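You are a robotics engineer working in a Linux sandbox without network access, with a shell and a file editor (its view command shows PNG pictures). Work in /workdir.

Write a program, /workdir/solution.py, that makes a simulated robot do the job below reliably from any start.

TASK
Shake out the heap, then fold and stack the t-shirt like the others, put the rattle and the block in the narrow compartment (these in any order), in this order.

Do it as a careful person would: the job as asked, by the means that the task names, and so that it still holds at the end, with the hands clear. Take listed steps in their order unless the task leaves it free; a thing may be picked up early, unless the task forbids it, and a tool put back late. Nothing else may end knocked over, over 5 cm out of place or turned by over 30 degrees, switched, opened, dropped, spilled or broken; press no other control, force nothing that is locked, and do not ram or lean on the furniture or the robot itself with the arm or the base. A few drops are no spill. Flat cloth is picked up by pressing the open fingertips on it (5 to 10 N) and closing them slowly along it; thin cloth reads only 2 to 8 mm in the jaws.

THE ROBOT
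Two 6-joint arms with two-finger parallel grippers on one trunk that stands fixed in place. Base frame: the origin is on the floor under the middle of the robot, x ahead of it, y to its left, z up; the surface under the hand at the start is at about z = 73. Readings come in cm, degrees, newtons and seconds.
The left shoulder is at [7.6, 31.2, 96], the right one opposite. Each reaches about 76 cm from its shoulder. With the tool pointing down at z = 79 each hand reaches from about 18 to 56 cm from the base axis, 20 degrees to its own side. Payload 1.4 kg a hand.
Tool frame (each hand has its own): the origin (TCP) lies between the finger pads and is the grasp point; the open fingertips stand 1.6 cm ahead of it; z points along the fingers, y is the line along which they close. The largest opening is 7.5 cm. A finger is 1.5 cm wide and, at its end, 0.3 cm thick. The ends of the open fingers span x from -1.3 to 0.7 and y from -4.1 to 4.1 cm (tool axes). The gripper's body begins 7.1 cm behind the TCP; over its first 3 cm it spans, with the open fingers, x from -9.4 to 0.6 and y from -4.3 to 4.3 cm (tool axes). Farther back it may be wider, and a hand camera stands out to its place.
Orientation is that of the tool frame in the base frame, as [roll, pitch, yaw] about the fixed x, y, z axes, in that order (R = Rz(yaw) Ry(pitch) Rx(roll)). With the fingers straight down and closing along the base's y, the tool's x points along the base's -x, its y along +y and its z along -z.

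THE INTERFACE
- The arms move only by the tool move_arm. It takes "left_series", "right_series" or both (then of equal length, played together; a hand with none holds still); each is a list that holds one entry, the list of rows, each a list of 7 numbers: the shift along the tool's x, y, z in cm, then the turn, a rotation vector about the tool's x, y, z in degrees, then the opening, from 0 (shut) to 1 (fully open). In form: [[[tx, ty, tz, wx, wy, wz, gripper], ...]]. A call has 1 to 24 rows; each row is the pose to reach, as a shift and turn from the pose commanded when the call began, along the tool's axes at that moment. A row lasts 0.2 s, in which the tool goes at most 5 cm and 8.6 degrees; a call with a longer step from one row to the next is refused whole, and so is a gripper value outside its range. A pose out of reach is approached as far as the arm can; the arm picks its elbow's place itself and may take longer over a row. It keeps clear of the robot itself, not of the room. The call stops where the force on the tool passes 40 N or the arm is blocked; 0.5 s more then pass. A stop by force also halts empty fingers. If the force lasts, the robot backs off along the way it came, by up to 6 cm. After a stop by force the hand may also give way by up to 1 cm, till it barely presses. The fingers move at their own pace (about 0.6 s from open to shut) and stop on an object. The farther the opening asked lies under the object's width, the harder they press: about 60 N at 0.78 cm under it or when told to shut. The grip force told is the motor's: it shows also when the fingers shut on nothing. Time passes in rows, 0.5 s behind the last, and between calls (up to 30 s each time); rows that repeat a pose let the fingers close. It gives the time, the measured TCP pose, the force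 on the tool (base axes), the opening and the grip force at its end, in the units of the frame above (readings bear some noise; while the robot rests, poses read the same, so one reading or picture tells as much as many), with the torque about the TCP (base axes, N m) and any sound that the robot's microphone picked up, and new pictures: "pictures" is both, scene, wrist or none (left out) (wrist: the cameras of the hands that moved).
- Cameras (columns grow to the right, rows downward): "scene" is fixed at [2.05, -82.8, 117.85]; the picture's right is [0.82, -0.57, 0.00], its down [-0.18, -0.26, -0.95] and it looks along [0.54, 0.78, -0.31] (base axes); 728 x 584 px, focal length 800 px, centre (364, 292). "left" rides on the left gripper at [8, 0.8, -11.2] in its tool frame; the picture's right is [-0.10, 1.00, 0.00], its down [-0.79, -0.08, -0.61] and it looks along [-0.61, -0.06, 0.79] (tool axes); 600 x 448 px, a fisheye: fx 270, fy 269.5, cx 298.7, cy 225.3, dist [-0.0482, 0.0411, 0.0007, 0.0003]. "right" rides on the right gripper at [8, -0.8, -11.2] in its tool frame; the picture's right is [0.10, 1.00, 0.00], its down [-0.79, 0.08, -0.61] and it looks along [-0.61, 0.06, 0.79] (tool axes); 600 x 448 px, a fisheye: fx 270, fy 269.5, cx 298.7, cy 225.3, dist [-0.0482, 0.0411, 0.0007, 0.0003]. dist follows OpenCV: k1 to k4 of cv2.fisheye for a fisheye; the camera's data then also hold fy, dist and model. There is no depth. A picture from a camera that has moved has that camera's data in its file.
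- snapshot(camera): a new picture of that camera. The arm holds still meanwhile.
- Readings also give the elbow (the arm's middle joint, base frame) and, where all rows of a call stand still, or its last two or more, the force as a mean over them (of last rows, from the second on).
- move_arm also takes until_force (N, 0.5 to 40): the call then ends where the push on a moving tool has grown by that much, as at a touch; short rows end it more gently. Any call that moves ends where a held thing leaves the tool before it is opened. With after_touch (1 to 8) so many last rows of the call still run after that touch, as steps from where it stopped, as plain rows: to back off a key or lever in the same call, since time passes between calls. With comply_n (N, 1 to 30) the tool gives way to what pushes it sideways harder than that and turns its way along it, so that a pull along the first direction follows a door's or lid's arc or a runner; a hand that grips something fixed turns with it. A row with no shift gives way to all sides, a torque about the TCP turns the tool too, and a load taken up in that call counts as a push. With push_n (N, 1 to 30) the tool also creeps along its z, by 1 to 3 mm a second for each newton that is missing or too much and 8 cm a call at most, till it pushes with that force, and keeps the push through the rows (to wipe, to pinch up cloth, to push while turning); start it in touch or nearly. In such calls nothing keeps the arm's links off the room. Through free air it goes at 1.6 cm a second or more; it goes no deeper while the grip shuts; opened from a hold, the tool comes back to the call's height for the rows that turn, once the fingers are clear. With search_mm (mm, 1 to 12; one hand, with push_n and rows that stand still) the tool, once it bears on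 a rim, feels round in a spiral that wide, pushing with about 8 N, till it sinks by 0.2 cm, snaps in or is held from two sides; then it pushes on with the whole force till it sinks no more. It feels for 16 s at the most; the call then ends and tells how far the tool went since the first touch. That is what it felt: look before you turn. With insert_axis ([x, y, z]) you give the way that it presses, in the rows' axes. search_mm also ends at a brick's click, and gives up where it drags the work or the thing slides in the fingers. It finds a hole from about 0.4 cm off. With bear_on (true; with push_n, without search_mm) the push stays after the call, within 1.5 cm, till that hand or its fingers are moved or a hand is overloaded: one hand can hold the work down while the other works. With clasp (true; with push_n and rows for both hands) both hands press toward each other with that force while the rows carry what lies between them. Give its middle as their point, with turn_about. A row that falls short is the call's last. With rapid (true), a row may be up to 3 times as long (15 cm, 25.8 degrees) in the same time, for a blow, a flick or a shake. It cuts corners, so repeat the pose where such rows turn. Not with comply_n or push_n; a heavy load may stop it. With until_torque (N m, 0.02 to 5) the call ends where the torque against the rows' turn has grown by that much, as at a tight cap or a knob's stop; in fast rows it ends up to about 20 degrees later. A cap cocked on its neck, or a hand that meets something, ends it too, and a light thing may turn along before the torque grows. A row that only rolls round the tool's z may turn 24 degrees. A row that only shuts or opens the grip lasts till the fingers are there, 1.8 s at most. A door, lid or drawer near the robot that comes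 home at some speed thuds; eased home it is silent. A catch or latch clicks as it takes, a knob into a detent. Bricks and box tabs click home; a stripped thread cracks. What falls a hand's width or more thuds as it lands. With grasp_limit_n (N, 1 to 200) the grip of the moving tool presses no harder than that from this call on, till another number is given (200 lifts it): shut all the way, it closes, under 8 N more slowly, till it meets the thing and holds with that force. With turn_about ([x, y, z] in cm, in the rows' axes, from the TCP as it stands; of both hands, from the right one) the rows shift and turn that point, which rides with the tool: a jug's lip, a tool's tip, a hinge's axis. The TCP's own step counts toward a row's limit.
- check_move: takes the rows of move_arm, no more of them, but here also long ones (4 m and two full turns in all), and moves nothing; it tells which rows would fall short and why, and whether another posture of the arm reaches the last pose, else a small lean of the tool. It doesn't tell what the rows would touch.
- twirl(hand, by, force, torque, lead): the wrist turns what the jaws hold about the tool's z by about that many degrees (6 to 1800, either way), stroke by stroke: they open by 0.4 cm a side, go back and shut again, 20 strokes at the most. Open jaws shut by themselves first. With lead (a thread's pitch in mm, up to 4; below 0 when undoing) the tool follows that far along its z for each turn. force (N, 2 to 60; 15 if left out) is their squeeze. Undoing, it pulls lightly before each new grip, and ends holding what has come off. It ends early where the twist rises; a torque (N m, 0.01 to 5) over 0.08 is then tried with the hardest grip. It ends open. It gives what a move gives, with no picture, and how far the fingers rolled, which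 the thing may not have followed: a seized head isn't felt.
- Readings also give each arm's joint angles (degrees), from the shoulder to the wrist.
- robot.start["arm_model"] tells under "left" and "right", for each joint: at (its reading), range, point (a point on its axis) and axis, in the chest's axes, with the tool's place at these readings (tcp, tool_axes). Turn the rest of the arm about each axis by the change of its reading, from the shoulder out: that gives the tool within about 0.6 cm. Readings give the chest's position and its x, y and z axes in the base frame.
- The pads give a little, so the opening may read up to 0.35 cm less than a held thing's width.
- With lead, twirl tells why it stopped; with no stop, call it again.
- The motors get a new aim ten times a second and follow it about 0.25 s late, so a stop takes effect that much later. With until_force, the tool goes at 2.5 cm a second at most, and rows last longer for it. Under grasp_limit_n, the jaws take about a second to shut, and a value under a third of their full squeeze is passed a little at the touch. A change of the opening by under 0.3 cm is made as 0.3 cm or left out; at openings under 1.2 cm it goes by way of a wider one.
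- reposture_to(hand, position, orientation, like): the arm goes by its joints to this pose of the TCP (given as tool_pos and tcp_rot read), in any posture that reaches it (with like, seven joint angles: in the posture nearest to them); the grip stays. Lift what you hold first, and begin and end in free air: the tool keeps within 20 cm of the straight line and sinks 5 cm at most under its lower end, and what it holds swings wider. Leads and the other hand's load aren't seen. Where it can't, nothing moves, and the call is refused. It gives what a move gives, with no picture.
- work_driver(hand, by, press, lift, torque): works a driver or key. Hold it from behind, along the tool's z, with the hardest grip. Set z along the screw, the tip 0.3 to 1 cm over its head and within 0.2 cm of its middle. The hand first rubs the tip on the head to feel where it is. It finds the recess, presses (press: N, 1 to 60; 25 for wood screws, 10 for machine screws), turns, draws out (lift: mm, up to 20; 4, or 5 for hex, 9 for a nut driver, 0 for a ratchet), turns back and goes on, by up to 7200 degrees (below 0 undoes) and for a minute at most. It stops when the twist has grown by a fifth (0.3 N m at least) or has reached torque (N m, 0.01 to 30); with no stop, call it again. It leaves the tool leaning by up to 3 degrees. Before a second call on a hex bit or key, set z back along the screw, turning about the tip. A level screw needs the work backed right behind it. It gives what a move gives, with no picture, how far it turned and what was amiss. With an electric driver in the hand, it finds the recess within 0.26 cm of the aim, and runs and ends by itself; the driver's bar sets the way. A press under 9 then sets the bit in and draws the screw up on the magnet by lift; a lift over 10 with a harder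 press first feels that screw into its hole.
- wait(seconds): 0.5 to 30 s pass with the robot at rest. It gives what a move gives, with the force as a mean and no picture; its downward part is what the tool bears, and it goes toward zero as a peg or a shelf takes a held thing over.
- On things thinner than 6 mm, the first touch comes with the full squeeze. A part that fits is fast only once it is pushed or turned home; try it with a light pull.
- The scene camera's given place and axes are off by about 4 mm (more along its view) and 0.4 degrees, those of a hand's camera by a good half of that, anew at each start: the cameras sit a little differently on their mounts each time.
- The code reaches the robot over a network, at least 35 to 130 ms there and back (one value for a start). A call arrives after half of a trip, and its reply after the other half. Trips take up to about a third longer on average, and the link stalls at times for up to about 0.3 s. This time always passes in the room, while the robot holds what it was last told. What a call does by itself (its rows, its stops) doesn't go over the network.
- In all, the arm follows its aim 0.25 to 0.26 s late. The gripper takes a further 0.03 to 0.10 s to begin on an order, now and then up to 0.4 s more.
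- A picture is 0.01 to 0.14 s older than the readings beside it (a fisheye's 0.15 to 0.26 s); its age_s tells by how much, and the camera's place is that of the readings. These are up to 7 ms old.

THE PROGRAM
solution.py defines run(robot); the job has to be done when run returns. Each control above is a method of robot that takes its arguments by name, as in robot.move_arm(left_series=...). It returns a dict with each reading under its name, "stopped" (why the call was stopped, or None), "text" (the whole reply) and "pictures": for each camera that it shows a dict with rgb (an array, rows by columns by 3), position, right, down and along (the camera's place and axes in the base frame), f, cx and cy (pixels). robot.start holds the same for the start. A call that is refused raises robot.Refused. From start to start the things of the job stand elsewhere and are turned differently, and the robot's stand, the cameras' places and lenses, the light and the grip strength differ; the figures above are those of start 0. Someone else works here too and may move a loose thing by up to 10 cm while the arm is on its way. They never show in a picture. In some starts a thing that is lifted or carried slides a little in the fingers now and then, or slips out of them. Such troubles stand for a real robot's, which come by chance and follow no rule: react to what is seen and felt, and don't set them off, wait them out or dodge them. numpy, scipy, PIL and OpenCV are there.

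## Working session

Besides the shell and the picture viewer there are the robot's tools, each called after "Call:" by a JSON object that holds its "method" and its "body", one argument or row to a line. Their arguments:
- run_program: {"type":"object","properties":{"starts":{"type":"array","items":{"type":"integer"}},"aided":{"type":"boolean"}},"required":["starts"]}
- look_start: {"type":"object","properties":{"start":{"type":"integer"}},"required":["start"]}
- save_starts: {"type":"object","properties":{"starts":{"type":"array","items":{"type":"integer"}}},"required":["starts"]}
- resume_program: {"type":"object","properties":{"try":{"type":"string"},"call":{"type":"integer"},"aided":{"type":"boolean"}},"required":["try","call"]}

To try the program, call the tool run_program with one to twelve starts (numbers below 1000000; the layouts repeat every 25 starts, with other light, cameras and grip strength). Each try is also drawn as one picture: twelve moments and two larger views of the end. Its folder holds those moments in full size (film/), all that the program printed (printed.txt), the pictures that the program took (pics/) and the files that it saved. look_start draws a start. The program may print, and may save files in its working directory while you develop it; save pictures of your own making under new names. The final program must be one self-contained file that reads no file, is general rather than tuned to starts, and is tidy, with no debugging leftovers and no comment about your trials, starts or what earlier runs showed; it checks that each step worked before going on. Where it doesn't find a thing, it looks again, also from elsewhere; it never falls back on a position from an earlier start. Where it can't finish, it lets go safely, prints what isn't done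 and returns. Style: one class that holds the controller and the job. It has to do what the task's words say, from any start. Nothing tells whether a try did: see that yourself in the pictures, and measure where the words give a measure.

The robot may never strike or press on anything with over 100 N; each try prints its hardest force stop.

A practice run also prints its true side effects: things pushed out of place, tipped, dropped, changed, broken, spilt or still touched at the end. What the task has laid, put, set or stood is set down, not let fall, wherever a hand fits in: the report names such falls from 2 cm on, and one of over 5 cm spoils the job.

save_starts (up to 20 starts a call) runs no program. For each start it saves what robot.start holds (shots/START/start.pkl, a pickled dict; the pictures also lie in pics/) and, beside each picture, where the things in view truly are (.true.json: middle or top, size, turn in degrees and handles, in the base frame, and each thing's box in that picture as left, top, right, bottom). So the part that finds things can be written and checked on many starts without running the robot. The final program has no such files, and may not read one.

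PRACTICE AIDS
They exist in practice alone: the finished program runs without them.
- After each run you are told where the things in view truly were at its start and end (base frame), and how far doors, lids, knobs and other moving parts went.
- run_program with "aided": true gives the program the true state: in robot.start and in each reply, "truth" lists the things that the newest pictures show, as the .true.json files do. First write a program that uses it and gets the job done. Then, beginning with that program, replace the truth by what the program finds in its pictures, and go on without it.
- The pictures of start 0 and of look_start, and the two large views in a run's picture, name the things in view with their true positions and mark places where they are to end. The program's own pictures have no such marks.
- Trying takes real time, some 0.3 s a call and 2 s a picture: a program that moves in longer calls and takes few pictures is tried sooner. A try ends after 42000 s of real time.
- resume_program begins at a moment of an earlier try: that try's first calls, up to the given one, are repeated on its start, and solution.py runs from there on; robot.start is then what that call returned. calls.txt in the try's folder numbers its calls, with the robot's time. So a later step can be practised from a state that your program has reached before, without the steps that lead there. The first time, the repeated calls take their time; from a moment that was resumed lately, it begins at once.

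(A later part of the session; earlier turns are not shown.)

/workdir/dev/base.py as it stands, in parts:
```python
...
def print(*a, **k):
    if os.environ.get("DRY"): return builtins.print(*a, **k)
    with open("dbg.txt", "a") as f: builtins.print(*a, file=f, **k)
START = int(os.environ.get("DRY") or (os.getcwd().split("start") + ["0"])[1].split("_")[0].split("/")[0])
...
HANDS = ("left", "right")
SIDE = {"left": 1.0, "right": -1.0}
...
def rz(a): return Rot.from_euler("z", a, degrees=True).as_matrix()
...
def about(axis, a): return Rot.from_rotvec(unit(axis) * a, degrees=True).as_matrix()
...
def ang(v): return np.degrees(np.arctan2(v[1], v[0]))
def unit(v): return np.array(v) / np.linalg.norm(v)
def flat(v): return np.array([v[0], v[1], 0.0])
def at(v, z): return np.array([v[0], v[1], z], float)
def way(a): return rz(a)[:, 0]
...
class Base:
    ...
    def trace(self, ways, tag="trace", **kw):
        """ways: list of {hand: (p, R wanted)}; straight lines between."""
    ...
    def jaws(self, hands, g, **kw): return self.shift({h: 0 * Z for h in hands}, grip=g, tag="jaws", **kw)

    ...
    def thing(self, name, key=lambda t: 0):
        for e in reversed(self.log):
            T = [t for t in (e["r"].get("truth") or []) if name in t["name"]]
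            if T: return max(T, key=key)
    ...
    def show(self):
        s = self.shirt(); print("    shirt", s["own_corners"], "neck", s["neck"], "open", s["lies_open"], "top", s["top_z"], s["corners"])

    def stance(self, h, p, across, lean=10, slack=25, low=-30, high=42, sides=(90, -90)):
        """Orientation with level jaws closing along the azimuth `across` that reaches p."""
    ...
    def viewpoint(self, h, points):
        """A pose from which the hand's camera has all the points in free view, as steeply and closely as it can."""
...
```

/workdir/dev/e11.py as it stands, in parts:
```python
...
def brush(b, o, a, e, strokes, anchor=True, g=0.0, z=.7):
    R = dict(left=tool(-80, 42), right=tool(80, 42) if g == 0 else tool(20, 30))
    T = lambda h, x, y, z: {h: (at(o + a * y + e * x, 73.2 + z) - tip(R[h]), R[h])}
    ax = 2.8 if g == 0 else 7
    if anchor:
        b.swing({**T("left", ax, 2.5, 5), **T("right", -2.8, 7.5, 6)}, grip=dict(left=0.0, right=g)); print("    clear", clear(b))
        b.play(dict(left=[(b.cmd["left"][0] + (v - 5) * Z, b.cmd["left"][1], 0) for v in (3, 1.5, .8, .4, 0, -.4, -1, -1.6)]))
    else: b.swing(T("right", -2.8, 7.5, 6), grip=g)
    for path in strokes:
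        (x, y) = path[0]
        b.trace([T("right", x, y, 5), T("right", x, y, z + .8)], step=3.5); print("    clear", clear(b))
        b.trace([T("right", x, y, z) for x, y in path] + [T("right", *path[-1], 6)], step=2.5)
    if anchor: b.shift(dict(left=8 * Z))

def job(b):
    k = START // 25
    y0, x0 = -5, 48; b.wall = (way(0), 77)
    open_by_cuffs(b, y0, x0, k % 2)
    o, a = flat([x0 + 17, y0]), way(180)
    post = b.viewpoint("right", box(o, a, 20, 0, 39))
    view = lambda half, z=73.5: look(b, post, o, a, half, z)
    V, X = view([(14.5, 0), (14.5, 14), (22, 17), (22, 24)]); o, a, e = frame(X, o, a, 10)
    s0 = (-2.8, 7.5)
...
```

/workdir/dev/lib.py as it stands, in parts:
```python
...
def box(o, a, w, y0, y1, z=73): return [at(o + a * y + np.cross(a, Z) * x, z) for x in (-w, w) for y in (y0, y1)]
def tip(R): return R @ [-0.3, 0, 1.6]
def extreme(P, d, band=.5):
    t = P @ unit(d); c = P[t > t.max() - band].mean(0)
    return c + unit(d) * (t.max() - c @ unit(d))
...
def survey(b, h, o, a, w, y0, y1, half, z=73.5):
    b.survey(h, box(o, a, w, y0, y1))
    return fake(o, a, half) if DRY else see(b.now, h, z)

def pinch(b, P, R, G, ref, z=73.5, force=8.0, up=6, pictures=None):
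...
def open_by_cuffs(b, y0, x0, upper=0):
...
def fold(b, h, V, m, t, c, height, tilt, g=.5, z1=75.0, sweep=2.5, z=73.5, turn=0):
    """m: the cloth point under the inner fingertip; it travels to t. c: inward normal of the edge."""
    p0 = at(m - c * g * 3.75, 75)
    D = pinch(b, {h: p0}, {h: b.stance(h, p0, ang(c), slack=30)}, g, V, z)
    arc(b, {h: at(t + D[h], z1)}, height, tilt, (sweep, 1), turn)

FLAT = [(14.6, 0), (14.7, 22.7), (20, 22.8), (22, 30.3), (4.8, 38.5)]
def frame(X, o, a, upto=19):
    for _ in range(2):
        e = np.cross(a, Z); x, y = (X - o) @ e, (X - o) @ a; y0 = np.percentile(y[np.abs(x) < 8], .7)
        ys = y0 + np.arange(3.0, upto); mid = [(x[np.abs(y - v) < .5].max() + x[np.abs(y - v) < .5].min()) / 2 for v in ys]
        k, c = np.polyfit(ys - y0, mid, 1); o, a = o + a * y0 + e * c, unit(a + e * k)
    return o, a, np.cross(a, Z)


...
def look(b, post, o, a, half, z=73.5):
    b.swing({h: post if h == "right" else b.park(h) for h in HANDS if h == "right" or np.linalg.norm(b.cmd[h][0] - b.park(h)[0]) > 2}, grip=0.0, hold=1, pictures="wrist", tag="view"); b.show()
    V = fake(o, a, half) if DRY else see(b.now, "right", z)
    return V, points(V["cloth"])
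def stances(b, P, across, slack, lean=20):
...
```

View /tmp/v.png

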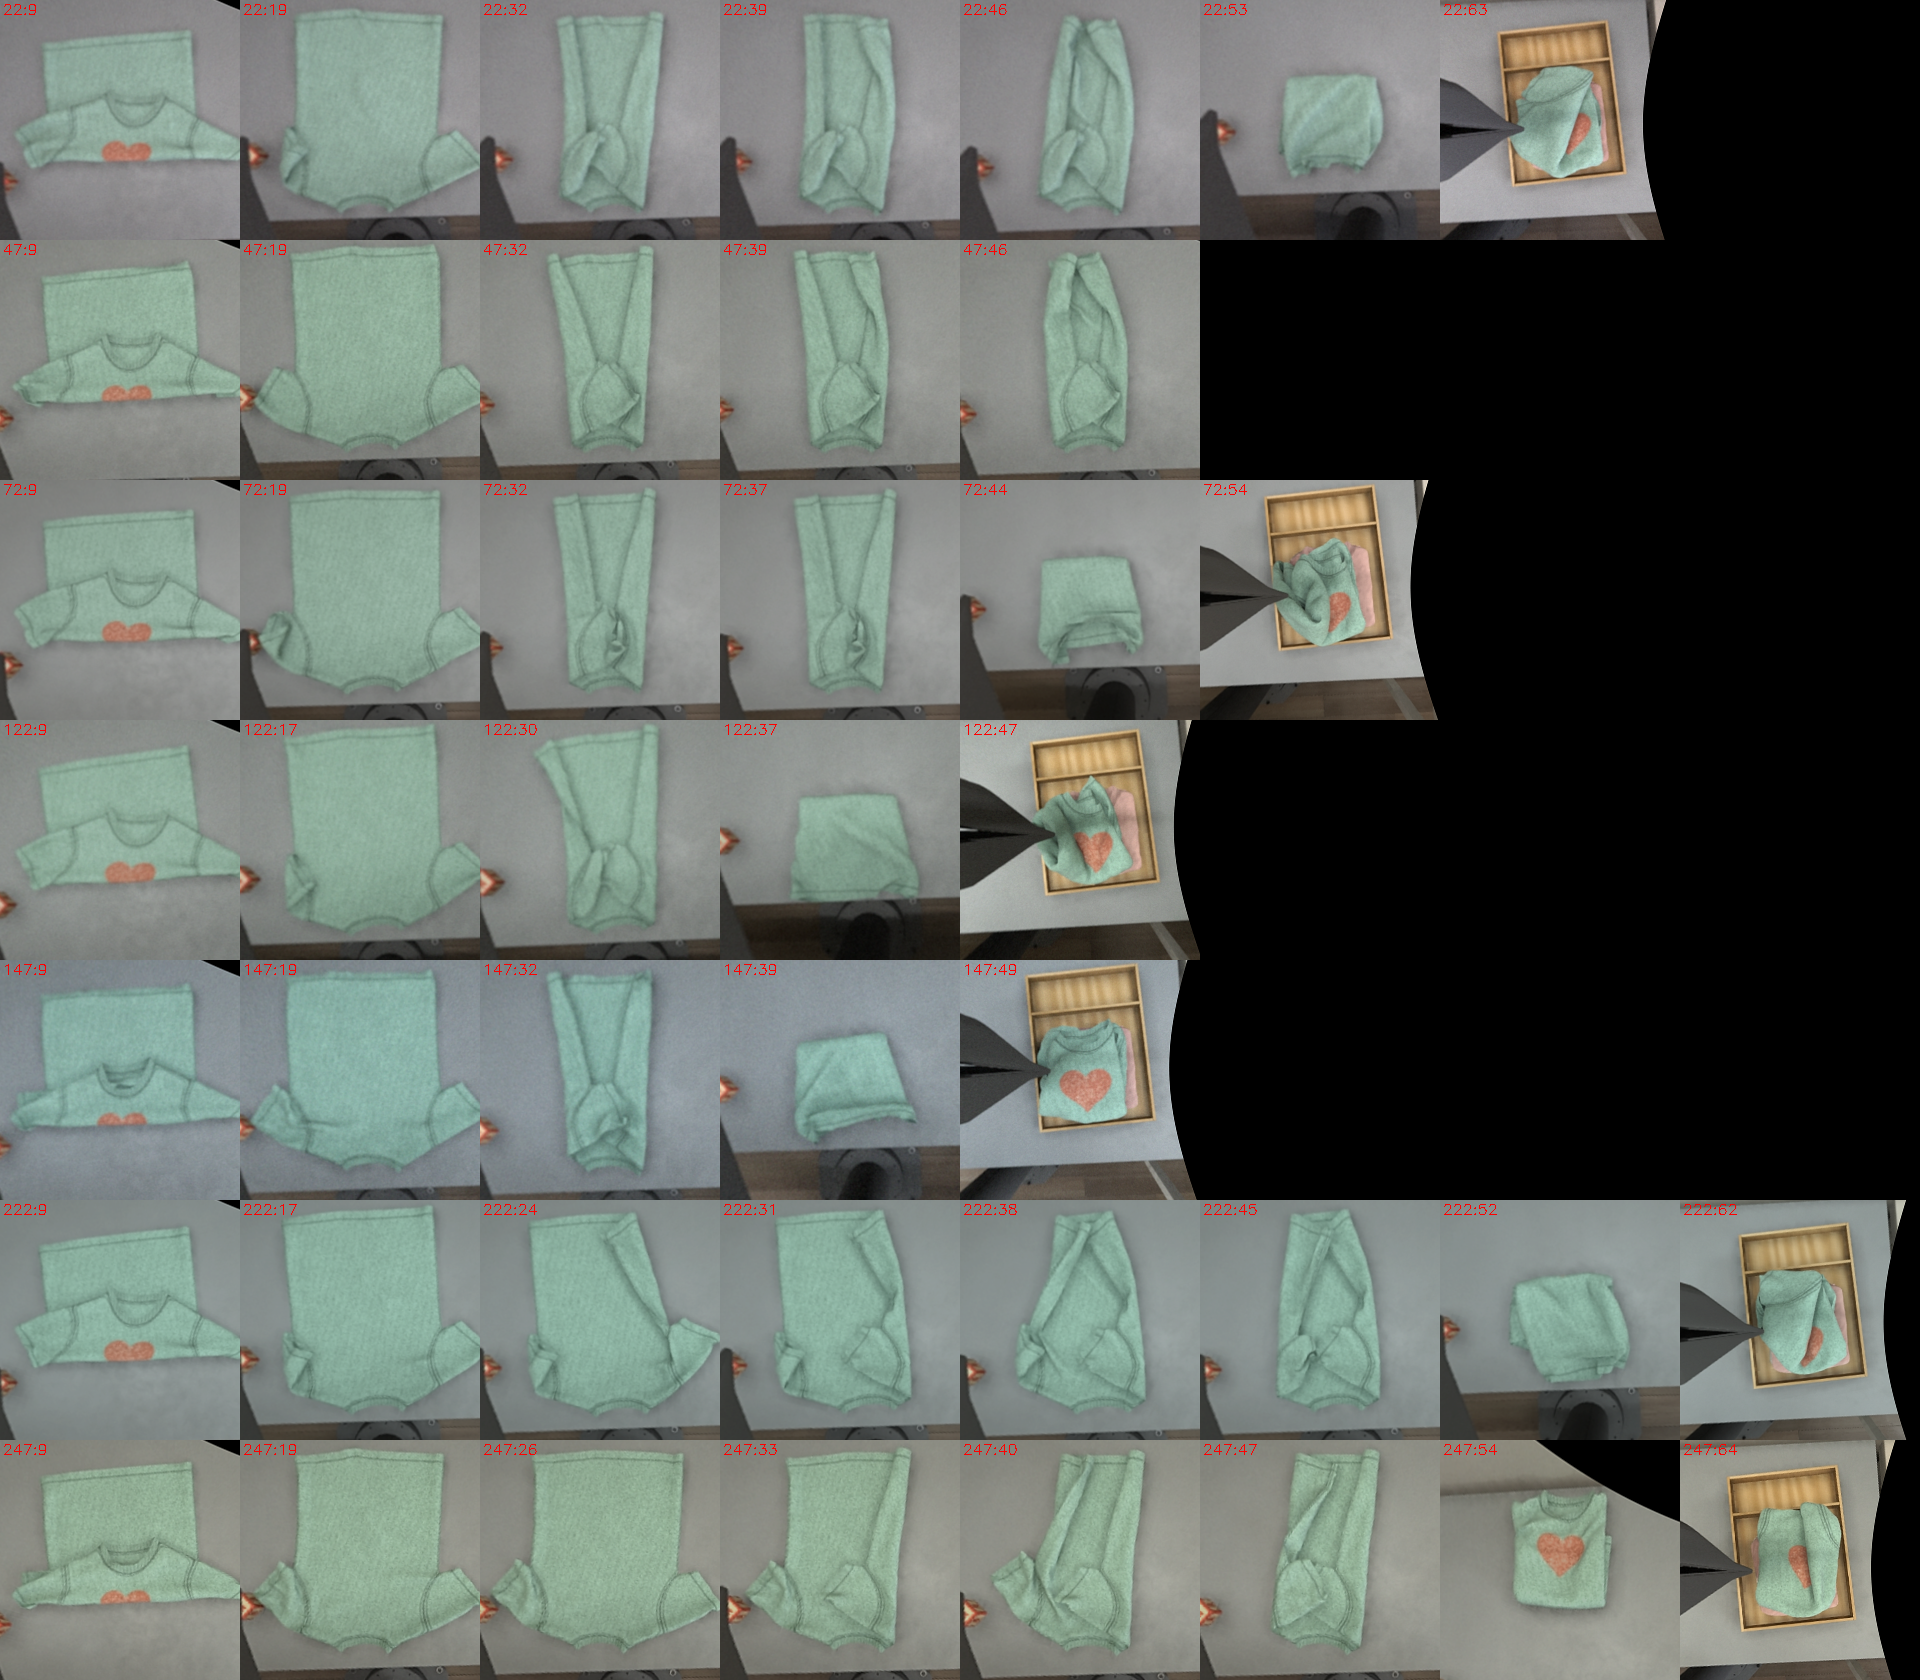

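```bash
cd /workdir/dev; grep -h "sleeve" ../runs/016_start{22,47,72,147,247}/dbg.txt | cut -c1-60 | sed 's/\(\.[0-9]\)[0-9]*/\1/g' | tr '\n' ';'; python - <<'E'
s=open('e11.py').read()
open('lib.py','a').write(s[:s.index('def job(b):')].replace("ax, 2.5, 5","ax, 5, 5").replace("-2.8, 7.5","-2.8, 10").replace("-1, -1.6)","-1.2, -2.2)"))
E
cat > e12.py <<'E'

def job(b):
    k = START // 25
    y0, x0 = -7, 47; b.wall = (way(0), 77)
    open_by_cuffs(b, y0, x0, 1)
    o, a = flat([x0 + 19, y0]), way(180)
    post = b.viewpoint("right", box(o, a, 20, 0, 39))
    view = lambda half, z=73.5: look(b, post, o, a, half, z)
    V, X = view([(14.5, 0), (14.5, 14), (22, 17), (22, 24)]); o, a, e = frame(X, o, a, 10)
    s0 = (-2.8, 10)
    brush(b, o, a, e, [[s0, (-5, 39)], [(-2, 15), (21, 36)]], z=1.05)
    V, X = view(FLAT); o, a, e = frame(X, o, a); print("frame", o, ang(a), ((X - o) @ a).max())
    for h in ("right", "left"):
        s = SIDE[h]; n = unit(s * e * .97 - a * .26); S = X[np.abs((X - o) @ a - (27, 24.5)[k // 3 % 2]) < 1]
        m = extreme(S, n, 1.5) - n * 2.6; x, y = s * (m - o) @ e, (m - o) @ a; print("    sleeve", x, y)
        fold(b, h, V, m, o + e * s * (18.3 - x) + a * (y + (2, 3.5, 5)[k % 3]), -n, .7 * (x - 8), 50, z1=75.2 + .6 * (h == "left"))
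    V, X = view([(8.5, 0), (9, 36.5), (4.8, 38.5)], 74)
    y = (X - o) @ a; n = X[y > y.max() - 8].mean(0); m = X[y < y.min() + 8].mean(0); a = unit(n - m); e = np.cross(a, Z)
    m, n = extreme(X, -a, 8), extreme(X, a, 8); o = m; x, y = (X - n) @ e, (X - n) @ a
    if k < 6:
        w = np.ptp(x[np.abs(y + 5) < .5]) / 2 - 2.2
        P = {h: n + e * SIDE[h] * w + a * (y[np.abs(x - SIDE[h] * w) < .5].max() - 1.2) for h in HANDS}; g = .6
        R = stances(b, P, dict(left=ang(a), right=ang(a)), dict(left=30, right=30), 36)
    else:
        P = dict(right=n - a * (2.4, 3.2)[k % 2]); g = (.7, .95)[k % 2]; R = dict(right=b.stance("right", at(P["right"], 75), ang(a), 10, slack=10))
    D = pinch(b, P, R, g, V, 74, pictures="wrist")
    held = {h: P[h] + D[h] - a * g * 3.75 for h in P}; y1 = np.mean([(held[h] - D[h] - o) @ a for h in P]); drag = 12; r = y1 - 18.2; print("    held at", y1)
    G = lambda s, z, t=0: {h: (at(held[h] + a * s, 73.3 + z) - tip(about(e, t) @ R[h]), about(e, t) @ R[h]) for h in P}
    path = [G(4.5, 2), G(drag - .5, 4)] + [G(drag - r + (r - .3) * np.cos(np.radians(t)) + 1.5 * t / 180, r * np.sin(np.radians(t)) + 2.2 * (t > 170), t * .2) for t in (35, 60, 85, 110, 135, 160, 180)]
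    b.trace(path, step=3, pictures="wrist"); b.jaws(P, .4)
    b.trace([{h: (b.cmd[h][0] - a * x + z * Z, b.cmd[h][1]) for h in P} for x, z in ((4, .5), (6, 4), (6, 9))], step=3)
    o = o + a * drag; V, X = view([(9, -1), (8.5, 18)], 74.5); h = "right"; a, e = -a, -e
    n, m = extreme(X, a, 8), extreme(X, -a, 8); a = unit(n - m); e = np.cross(a, Z); L = np.linalg.norm(n - m); bite = (6.5, 5)[k // 2 % 2]; print("    bundle", L, np.ptp(X @ e))
    p = n - a * (bite - 3.75); R = b.stance(h, at(p, 75), ang(a), 0, slack=10, sides=(90,))
    D = pinch(b, {h: at(p, 75)}, {h: R}, 1.0, V, 74.5, up=8, force=7, pictures="wrist")[h]
    G = lambda p, z, R: {h: (at(p, z) - tip(R), R)}; r = L - bite; p = p + D
    b.trace([G(p - a * r * (1 - np.cos(t)), 73.5 + r * np.sin(t), R) for t in np.radians([20, 45, 70])] + [G(p - a * r * .8, 83 + r, R)], step=3, pictures="scene"); b.show()
    pile = b.thing("compartment"); f = way(pile["yaw"] + 90); c = flat(pile["top"]) - 17.8 * f
    R = rz(ang(f) - ang(a)) @ R; foot = c - f * L / 2
    b.trace([G(foot, 83 + r, R)], step=3, hold=2, pictures="scene"); b.show()
    b.trace([G(foot + f * r * np.cos(t), 78.6 + r * np.sin(t) * .97, R) for t in np.radians([85, 70, 50, 30, 15, 0])], step=2.5, pictures="both"); b.show()
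    b.jaws([h], .5)
    p, R = b.cmd[h]
    b.trace([{h: (p + f * 2 + Z * 1.5, R)}, {h: (p + f * 5 + Z * 3, R)}, {h: (p + f * 5 + 11 * Z, R)}], step=3)
    b.survey(h, box(c, f, 13, -13, 13, 78), "both")
E
cat base.py vis.py lib.py e12.py > ../solution.py; for s in 22 97 172 197; do echo == $s $(python dry.py $s | grep -E "IK|Error|clear|line|held" | cut -c1-60 | sed 's/\(\.[0-9]\)[0-9]*/\1/g'); done
```

```text
    sleeve 19.9 27.7;    sleeve 13.9 27.2;    sleeve 20.1 27.9;    sleeve 18.4 27.0;    sleeve 20.5 28.0;    sleeve 17.1 26.6;    sleeve 21.1 27.0;    sleeve 18.0 26.8;    sleeve 20.0 27.1;    sleeve 16.6 23.4;== 22 clear 3.7 clear 4.9 clear 5.2 held at 34.3
== 97 clear 3.7 clear 4.9 clear 5.2 held at 34.3
== 172 clear 3.7 clear 4.9 clear 5.2 held at 33.6
== 197 clear 3.7 clear 4.9 clear 5.2 held at 31.8
```

Call:
{"method": "run_program", "body": {
  "starts": [22,47,72,97,122,147,172,197,222,247,272,297],
  "aided": true
}}

```text
start 22: the program ran to its end; ended at 119 s after 48 calls; force stops 0; side effects: none; picture: runs/017_start22/film.png
truly, at the start (base frame, cm): green baby t-shirt middle [47.1, -4.9, 75.3], its own corners (two of the hem, then the upper outer ends) [[38.0, -4.9, 73.2], [43.6, -12.1, 74.5], [50.6, -14.7, 74.1], [45.9, 5.8, 73.1]], the middle of its top edge [56.8, -10.5, 74.5], 24% lying open; rattle middle [40.8, 39.3, 74.6], turned -101.0 degrees; narrow compartment top [65.1, -43.4, 73.6], turned -87.0 degrees; block middle [38.9, 22.0, 74.9], turned -47.0 degrees; folded baby t-shirt middle [47.4, -44.8, 76.6], turned -86.0 degrees; folded baby t-shirt middle [48.0, -44.1, 74.6], turned -88.0 degrees
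truly, at the end (base frame, cm): green baby t-shirt middle [41.3, -38.5, 78.5], its own corners (two of the hem, then the upper outer ends) [[36.4, -23.8, 74.8], [46.0, -30.9, 73.2], [39.9, -51.3, 77.8], [45.9, -35.8, 77.0]], the middle of its top edge [53.7, -42.1, 78.4], 32% lying open; rattle middle [40.8, 39.3, 74.6], turned -101.0 degrees; narrow compartment top [65.1, -43.4, 73.6], turned -86.0 degrees; block middle [38.9, 22.0, 74.9], turned -47.0 degrees; folded baby t-shirt middle [47.4, -44.9, 76.6], turned -85.0 degrees; folded baby t-shirt middle [48.0, -44.2, 74.6], turned -88.0 degrees; wooden gift tray middle [52.2, -44.2, 74.3], turned -86.0 degrees
truly, parts that move: light switch rocker turns from -7 (shut) to 7 (open) degrees: -7 at the start, -7 to -7 on the way, -7 at the end

start 47: the program ran to its end; ended at 116 s after 48 calls; force stops 0; side effects: none; picture: runs/017_start47/film.png
truly, at the start (base frame, cm): green baby t-shirt middle [47.1, -4.9, 75.3], its own corners (two of the hem, then the upper outer ends) [[38.0, -4.8, 73.2], [43.6, -12.1, 74.5], [50.6, -14.7, 74.1], [45.9, 5.8, 73.1]], the middle of its top edge [56.9, -10.5, 74.5], 24% lying open; rattle middle [40.7, 39.3, 74.6], turned -101.0 degrees; narrow compartment top [65.1, -43.3, 73.6], turned -87.0 degrees; block middle [38.9, 22.0, 74.9], turned -47.0 degrees
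truly, at the end (base frame, cm): green baby t-shirt middle [39.3, -39.0, 77.5], its own corners (two of the hem, then the upper outer ends) [[24.9, -26.5, 73.0], [52.5, -29.7, 73.5], [42.7, -38.3, 80.2], [37.9, -36.0, 76.5]], the middle of its top edge [47.0, -44.2, 78.5], 41% lying open; rattle middle [40.7, 39.3, 74.6], turned -101.0 degrees; narrow compartment top [65.1, -43.3, 73.6], turned -87.0 degrees; block middle [38.9, 22.0, 74.9], turned -47.0 degrees; folded baby t-shirt middle [47.4, -44.8, 76.6], turned -85.0 degrees; folded baby t-shirt middle [48.0, -44.1, 74.6], turned -88.0 degrees; wooden gift tray middle [52.3, -44.1, 74.3], turned -87.0 degrees
truly, parts that move: light switch rocker turns from -7 (shut) to 7 (open) degrees: -7 at the start, -7 to -7 on the way, -7 at the end

start 72: the program ran to its end; ended at 113 s after 48 calls; force stops 0; side effects: none; picture: runs/017_start72/film.png
truly, at the start (base frame, cm): green baby t-shirt middle [47.1, -4.9, 75.3], its own corners (two of the hem, then the upper outer ends) [[38.0, -4.8, 73.2], [43.6, -12.1, 74.5], [50.6, -14.7, 74.1], [45.9, 5.8, 73.1]], the middle of its top edge [56.9, -10.5, 74.5], 24% lying open; rattle middle [40.7, 39.3, 74.6], turned -101.0 degrees; narrow compartment top [65.1, -43.3, 73.6], turned -87.0 degrees; block middle [38.9, 22.0, 74.9], turned -47.0 degrees
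truly, at the end (base frame, cm): green baby t-shirt middle [39.0, -37.4, 77.5], its own corners (two of the hem, then the upper outer ends) [[43.4, -42.8, 77.8], [47.3, -49.1, 77.8], [37.5, -27.5, 73.5], [33.8, -28.8, 77.6]], the middle of its top edge [32.4, -27.2, 73.7], 33% lying open; rattle middle [40.7, 39.3, 74.6], turned -101.0 degrees; narrow compartment top [65.1, -43.4, 73.6], turned -87.0 degrees; block middle [38.9, 22.0, 74.9], turned -47.0 degrees; folded baby t-shirt middle [47.4, -44.8, 76.6], turned -85.0 degrees; folded baby t-shirt middle [48.0, -44.2, 74.6], turned -88.0 degrees; wooden gift tray middle [52.3, -44.2, 74.3], turned -87.0 degrees
truly, parts that move: light switch rocker turns from -7 (shut) to 7 (open) degrees: -7 at the start, -7 to -7 on the way, -7 at the end

start 97: the program ran to its end; ended at 100 s after 42 calls; force stops 0; side effects: baby tee is still touched; picture: runs/017_start97/film.png
truly, at the start (base frame, cm): green baby t-shirt middle [47.1, -4.9, 75.3], its own corners (two of the hem, then the upper outer ends) [[38.0, -4.9, 73.2], [43.6, -12.1, 74.5], [50.6, -14.7, 74.1], [45.9, 5.8, 73.1]], the middle of its top edge [56.8, -10.5, 74.5], 24% lying open; rattle middle [40.8, 39.3, 74.6], turned -101.0 degrees; narrow compartment top [65.1, -43.4, 73.6], turned -87.0 degrees; block middle [38.9, 22.0, 74.9], turned -47.0 degrees; folded baby t-shirt middle [47.4, -44.8, 76.6], turned -86.0 degrees; folded baby t-shirt middle [48.0, -44.1, 74.6], turned -88.0 degrees
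truly, at the end (base frame, cm): green baby t-shirt middle [46.5, -5.1, 74.4], its own corners (two of the hem, then the upper outer ends) [[54.4, 8.5, 73.4], [53.2, -18.6, 73.2], [50.8, -10.6, 73.7], [43.8, 0.8, 75.1]], the middle of its top edge [54.6, -3.5, 73.6], 34% lying open; rattle middle [40.8, 39.3, 74.6], turned -101.0 degrees; narrow compartment top [65.1, -43.4, 73.6], turned -87.0 degrees; block middle [38.9, 22.0, 74.9], turned -47.0 degrees; wooden gift tray middle [52.3, -44.1, 74.3], turned -87.0 degrees; folded baby t-shirt middle [48.0, -44.2, 74.6], turned -88.0 degrees; folded baby t-shirt middle [47.4, -44.8, 76.6], turned -85.0 degrees
truly, parts that move: light switch rocker turns from -7 (shut) to 7 (open) degrees: -7 at the start, -7 to -7 on the way, -7 at the end
EXC  line 332, in pinch
    if min(b.now[h + "_grip_width"] for h in P) < .08: raise Exception("missed")
                                                       ^^^^^^^^^^^^^^^^^^^^^^^^^
Exception: missed

start 122: the program ran to its end; ended at 121 s after 48 calls; force stops 0; side effects: none; picture: runs/017_start122/film.png
truly, at the start (base frame, cm): green baby t-shirt middle [47.1, -4.9, 75.3], its own corners (two of the hem, then the upper outer ends) [[38.0, -4.8, 73.2], [43.6, -12.1, 74.5], [50.6, -14.7, 74.1], [45.9, 5.8, 73.1]], the middle of its top edge [56.9, -10.5, 74.5], 24% lying open; rattle middle [40.7, 39.3, 74.6], turned -101.0 degrees; narrow compartment top [65.1, -43.3, 73.6], turned -87.0 degrees; block middle [38.9, 22.0, 74.9], turned -47.0 degrees; folded baby t-shirt middle [47.4, -44.7, 76.6], turned -85.0 degrees; folded baby t-shirt middle [48.0, -44.1, 74.6], turned -88.0 degrees
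truly, at the end (base frame, cm): green baby t-shirt middle [40.9, -38.8, 78.0], its own corners (two of the hem, then the upper outer ends) [[30.4, -25.6, 73.2], [50.2, -29.8, 73.9], [43.7, -52.0, 77.8], [41.4, -29.9, 77.1]], the middle of its top edge [46.8, -45.3, 78.4], 34% lying open; rattle middle [40.7, 39.3, 74.6], turned -101.0 degrees; narrow compartment top [65.1, -43.4, 73.6], turned -87.0 degrees; block middle [38.9, 22.0, 74.9], turned -47.0 degrees; folded baby t-shirt middle [47.4, -44.8, 76.6], turned -85.0 degrees; folded baby t-shirt middle [48.0, -44.2, 74.6], turned -88.0 degrees; wooden gift tray middle [52.3, -44.1, 74.3], turned -87.0 degrees
truly, parts that move: light switch rocker turns from -7 (shut) to 7 (open) degrees: -7 at the start, -7 to -7 on the way, -7 at the end

start 147: the program ran to its end; ended at 101 s after 42 calls; force stops 0; side effects: baby tee is still touched; picture: runs/017_start147/film.png
truly, at the start (base frame, cm): green baby t-shirt middle [47.1, -4.9, 75.3], its own corners (two of the hem, then the upper outer ends) [[38.0, -4.8, 73.2], [43.6, -12.1, 74.5], [50.6, -14.7, 74.1], [45.9, 5.8, 73.1]], the middle of its top edge [56.9, -10.5, 74.5], 24% lying open; rattle middle [40.7, 39.3, 74.6], turned -101.0 degrees; narrow compartment top [65.1, -43.3, 73.6], turned -87.0 degrees; block middle [38.9, 22.0, 74.9], turned -47.0 degrees; folded baby t-shirt middle [47.4, -44.7, 76.6], turned -85.0 degrees; folded baby t-shirt middle [48.0, -44.1, 74.6], turned -88.0 degrees; wooden gift tray middle [52.3, -44.1, 74.3], turned -87.0 degrees
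truly, at the end (base frame, cm): green baby t-shirt middle [44.4, -3.6, 74.6], its own corners (two of the hem, then the upper outer ends) [[51.0, 10.1, 73.2], [53.4, -13.9, 74.1], [49.3, -9.5, 73.5], [42.2, 3.7, 73.7]], the middle of its top edge [50.7, -2.0, 75.4], 33% lying open; rattle middle [40.7, 39.3, 74.6], turned -101.0 degrees; block middle [38.9, 22.0, 74.9], turned -47.0 degrees; wooden gift tray middle [52.3, -44.1, 74.3], turned -87.0 degrees; folded baby t-shirt middle [48.0, -44.1, 74.6], turned -88.0 degrees; folded baby t-shirt middle [47.4, -44.8, 76.6], turned -85.0 degrees
truly, parts that move: light switch rocker turns from -7 (shut) to 7 (open) degrees: -7 at the start, -7 to -7 on the way, -7 at the end
EXC  line 332, in pinch
    if min(b.now[h + "_grip_width"] for h in P) < .08: raise Exception("missed")
                                                       ^^^^^^^^^^^^^^^^^^^^^^^^^
Exception: missed

start 172: the program ran to its end; ended at 115 s after 48 calls; force stops 0; side effects: none; picture: runs/017_start172/film.png
truly, at the start (base frame, cm): green baby t-shirt middle [47.1, -4.9, 75.3], its own corners (two of the hem, then the upper outer ends) [[38.0, -4.8, 73.2], [43.6, -12.1, 74.5], [50.6, -14.7, 74.1], [45.9, 5.8, 73.1]], the middle of its top edge [56.9, -10.5, 74.5], 24% lying open; rattle middle [40.7, 39.3, 74.6], turned -101.0 degrees; narrow compartment top [65.1, -43.3, 73.6], turned -87.0 degrees; block middle [38.9, 22.0, 74.9], turned -47.0 degrees
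truly, at the end (base frame, cm): green baby t-shirt middle [40.0, -38.8, 78.0], its own corners (two of the hem, then the upper outer ends) [[51.8, -39.1, 79.2], [50.9, -49.3, 77.8], [33.4, -29.0, 76.3], [36.4, -28.6, 75.2]], the middle of its top edge [30.9, -30.5, 74.2], 31% lying open; rattle middle [40.7, 39.3, 74.6], turned -101.0 degrees; narrow compartment top [65.1, -43.4, 73.6], turned -87.0 degrees; block middle [38.9, 22.0, 74.9], turned -47.0 degrees; folded baby t-shirt middle [47.4, -44.8, 76.6], turned -85.0 degrees; folded baby t-shirt middle [48.0, -44.1, 74.6], turned -88.0 degrees; wooden gift tray middle [52.3, -44.1, 74.3], turned -87.0 degrees
truly, parts that move: light switch rocker turns from -7 (shut) to 7 (open) degrees: -7 at the start, -7 to -7 on the way, -7 at the end

start 197: the program ran to its end; ended at 121 s after 48 calls; force stops 0; side effects: none; picture: runs/017_start197/film.png
truly, at the start (base frame, cm): green baby t-shirt middle [47.1, -4.9, 75.3], its own corners (two of the hem, then the upper outer ends) [[38.0, -4.9, 73.2], [43.6, -12.1, 74.5], [50.6, -14.7, 74.1], [45.9, 5.8, 73.1]], the middle of its top edge [56.8, -10.5, 74.5], 24% lying open; rattle middle [40.8, 39.3, 74.6], turned -101.0 degrees; narrow compartment top [65.1, -43.4, 73.6], turned -87.0 degrees; block middle [38.9, 22.0, 74.9], turned -47.0 degrees; folded baby t-shirt middle [47.4, -44.8, 76.6], turned -86.0 degrees; folded baby t-shirt middle [48.0, -44.1, 74.6], turned -88.0 degrees
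truly, at the end (base frame, cm): green baby t-shirt middle [39.4, -37.0, 77.7], its own corners (two of the hem, then the upper outer ends) [[45.5, -41.3, 77.9], [47.9, -48.1, 77.8], [36.5, -26.1, 74.9], [30.1, -29.9, 75.1]], the middle of its top edge [34.4, -27.6, 73.1], 31% lying open; rattle middle [40.8, 39.3, 74.6], turned -101.0 degrees; narrow compartment top [65.1, -43.4, 73.6], turned -87.0 degrees; block middle [38.9, 22.0, 74.9], turned -47.0 degrees; folded baby t-shirt middle [47.4, -44.8, 76.6], turned -85.0 degrees; folded baby t-shirt middle [48.0, -44.1, 74.6], turned -88.0 degrees; wooden gift tray middle [52.3, -44.1, 74.3], turned -87.0 degrees
truly, parts that move: light switch rocker turns from -7 (shut) to 7 (open) degrees: -7 at the start, -7 to -7 on the way, -7 at the end

start 222: the program ran to its end; ended at 110 s after 46 calls; force stops 0; side effects: none; picture: runs/017_start222/film.png
truly, at the start (base frame, cm): green baby t-shirt middle [47.1, -4.9, 75.3], its own corners (two of the hem, then the upper outer ends) [[38.0, -4.9, 73.2], [43.6, -12.1, 74.5], [50.6, -14.7, 74.1], [45.9, 5.8, 73.1]], the middle of its top edge [56.8, -10.5, 74.5], 24% lying open; rattle middle [40.8, 39.3, 74.6], turned -101.0 degrees; narrow compartment top [65.1, -43.4, 73.6], turned -87.0 degrees; block middle [38.9, 22.0, 74.9], turned -47.0 degrees; folded baby t-shirt middle [47.4, -44.8, 76.6], turned -86.0 degrees; folded baby t-shirt middle [48.0, -44.1, 74.6], turned -88.0 degrees
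truly, at the end (base frame, cm): green baby t-shirt middle [39.4, -43.8, 77.6], its own corners (two of the hem, then the upper outer ends) [[55.2, -42.6, 77.8], [53.5, -47.6, 77.8], [26.4, -51.4, 73.4], [25.9, -35.3, 73.2]], the middle of its top edge [29.6, -46.1, 73.5], 42% lying open; rattle middle [40.8, 39.3, 74.6], turned -101.0 degrees; narrow compartment top [65.1, -43.4, 73.6], turned -87.0 degrees; block middle [38.9, 22.0, 74.9], turned -47.0 degrees; folded baby t-shirt middle [47.4, -44.8, 76.6], turned -86.0 degrees; folded baby t-shirt middle [48.0, -44.1, 74.6], turned -88.0 degrees; wooden gift tray middle [52.3, -44.1, 74.3], turned -87.0 degrees
truly, parts that move: light switch rocker turns from -7 (shut) to 7 (open) degrees: -7 at the start, -7 to -7 on the way, -7 at the end

start 247: the program ran to its end; ended at 117 s after 48 calls; force stops 0; side effects: none; picture: runs/017_start247/film.png
truly, at the start (base frame, cm): green baby t-shirt middle [47.1, -4.9, 75.3], its own corners (two of the hem, then the upper outer ends) [[38.0, -4.9, 73.2], [43.6, -12.1, 74.5], [50.6, -14.7, 74.1], [45.9, 5.8, 73.1]], the middle of its top edge [56.8, -10.5, 74.5], 24% lying open; rattle middle [40.8, 39.3, 74.6], turned -101.0 degrees; narrow compartment top [65.1, -43.4, 73.6], turned -87.0 degrees; block middle [38.9, 22.0, 74.9], turned -47.0 degrees; folded baby t-shirt middle [47.4, -44.8, 76.6], turned -86.0 degrees; folded baby t-shirt middle [48.0, -44.1, 74.6], turned -88.0 degrees
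truly, at the end (base frame, cm): green baby t-shirt middle [39.1, -38.3, 77.3], its own corners (two of the hem, then the upper outer ends) [[44.7, -42.5, 77.8], [49.0, -48.0, 77.8], [34.9, -29.7, 74.4], [35.1, -25.7, 73.3]], the middle of its top edge [33.0, -27.0, 73.3], 36% lying open; rattle middle [40.8, 39.3, 74.6], turned -101.0 degrees; narrow compartment top [65.1, -43.4, 73.6], turned -87.0 degrees; block middle [38.9, 22.0, 74.9], turned -47.0 degrees; folded baby t-shirt middle [47.4, -44.8, 76.6], turned -86.0 degrees; folded baby t-shirt middle [48.0, -44.1, 74.6], turned -88.0 degrees; wooden gift tray middle [52.3, -44.1, 74.3], turned -87.0 degrees
truly, parts that move: light switch rocker turns from -7 (shut) to 7 (open) degrees: -7 at the start, -7 to -7 on the way, -7 at the end

start 272: the program ran to its end; ended at 107 s after 42 calls; force stops 0; side effects: baby tee is still touched; picture: runs/017_start272/film.png
truly, at the start (base frame, cm): green baby t-shirt middle [47.1, -4.9, 75.3], its own corners (two of the hem, then the upper outer ends) [[38.0, -4.9, 73.2], [43.6, -12.1, 74.5], [50.6, -14.7, 74.1], [45.9, 5.8, 73.1]], the middle of its top edge [56.8, -10.5, 74.5], 24% lying open; rattle middle [40.8, 39.3, 74.6], turned -101.0 degrees; narrow compartment top [65.1, -43.4, 73.6], turned -87.0 degrees; block middle [38.9, 22.0, 74.9], turned -47.0 degrees; folded baby t-shirt middle [47.4, -44.8, 76.6], turned -86.0 degrees; folded baby t-shirt middle [48.0, -44.1, 74.6], turned -88.0 degrees
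truly, at the end (base frame, cm): green baby t-shirt middle [44.9, -5.0, 74.6], its own corners (two of the hem, then the upper outer ends) [[55.6, -5.2, 75.0], [50.3, -18.5, 73.2], [50.9, -1.8, 74.5], [38.8, 0.1, 75.5]], the middle of its top edge [52.0, -5.6, 75.2], 30% lying open; rattle middle [40.8, 39.3, 74.6], turned -101.0 degrees; block middle [38.9, 22.0, 74.9], turned -47.0 degrees; wooden gift tray middle [52.3, -44.1, 74.3], turned -87.0 degrees; folded baby t-shirt middle [48.0, -44.1, 74.6], turned -88.0 degrees; folded baby t-shirt middle [47.4, -44.8, 76.6], turned -86.0 degrees
truly, parts that move: light switch rocker turns from -7 (shut) to 7 (open) degrees: -7 at the start, -7 to -7 on the way, -7 at the end
EXC  line 332, in pinch
    if min(b.now[h + "_grip_width"] for h in P) < .08: raise Exception("missed")
                                                       ^^^^^^^^^^^^^^^^^^^^^^^^^
Exception: missed

start 297: the program ran to its end; ended at 125 s after 48 calls; force stops 0; side effects: none; picture: runs/017_start297/film.png
truly, at the start (base frame, cm): green baby t-shirt middle [47.1, -4.9, 75.3], its own corners (two of the hem, then the upper outer ends) [[38.0, -4.9, 73.2], [43.6, -12.1, 74.5], [50.6, -14.7, 74.1], [45.9, 5.8, 73.1]], the middle of its top edge [56.8, -10.5, 74.5], 24% lying open; rattle middle [40.8, 39.3, 74.6], turned -101.0 degrees; narrow compartment top [65.1, -43.4, 73.6], turned -87.0 degrees; block middle [38.9, 22.0, 74.9], turned -47.0 degrees
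truly, at the end (base frame, cm): green baby t-shirt middle [38.8, -38.1, 77.2], its own corners (two of the hem, then the upper outer ends) [[47.1, -44.3, 77.8], [50.8, -47.1, 77.8], [29.4, -30.7, 74.2], [33.3, -25.0, 73.1]], the middle of its top edge [32.8, -27.7, 73.2], 37% lying open; rattle middle [40.8, 39.3, 74.6], turned -101.0 degrees; narrow compartment top [65.1, -43.4, 73.6], turned -87.0 degrees; block middle [38.9, 22.0, 74.9], turned -47.0 degrees; folded baby t-shirt middle [47.4, -44.8, 76.6], turned -85.0 degrees; folded baby t-shirt middle [48.0, -44.1, 74.6], turned -88.0 degrees; wooden gift tray middle [52.3, -44.1, 74.3], turned -87.0 degrees
truly, parts that move: light switch rocker turns from -7 (shut) to 7 (open) degrees: -7 at the start, -7 to -7 on the way, -7 at the end
```

```bash
cd /workdir/dev; python seq.py 017 22,97,47,122,72,147,172,247,197,272,222,297 1 3 22
```

```text
(no output)
```

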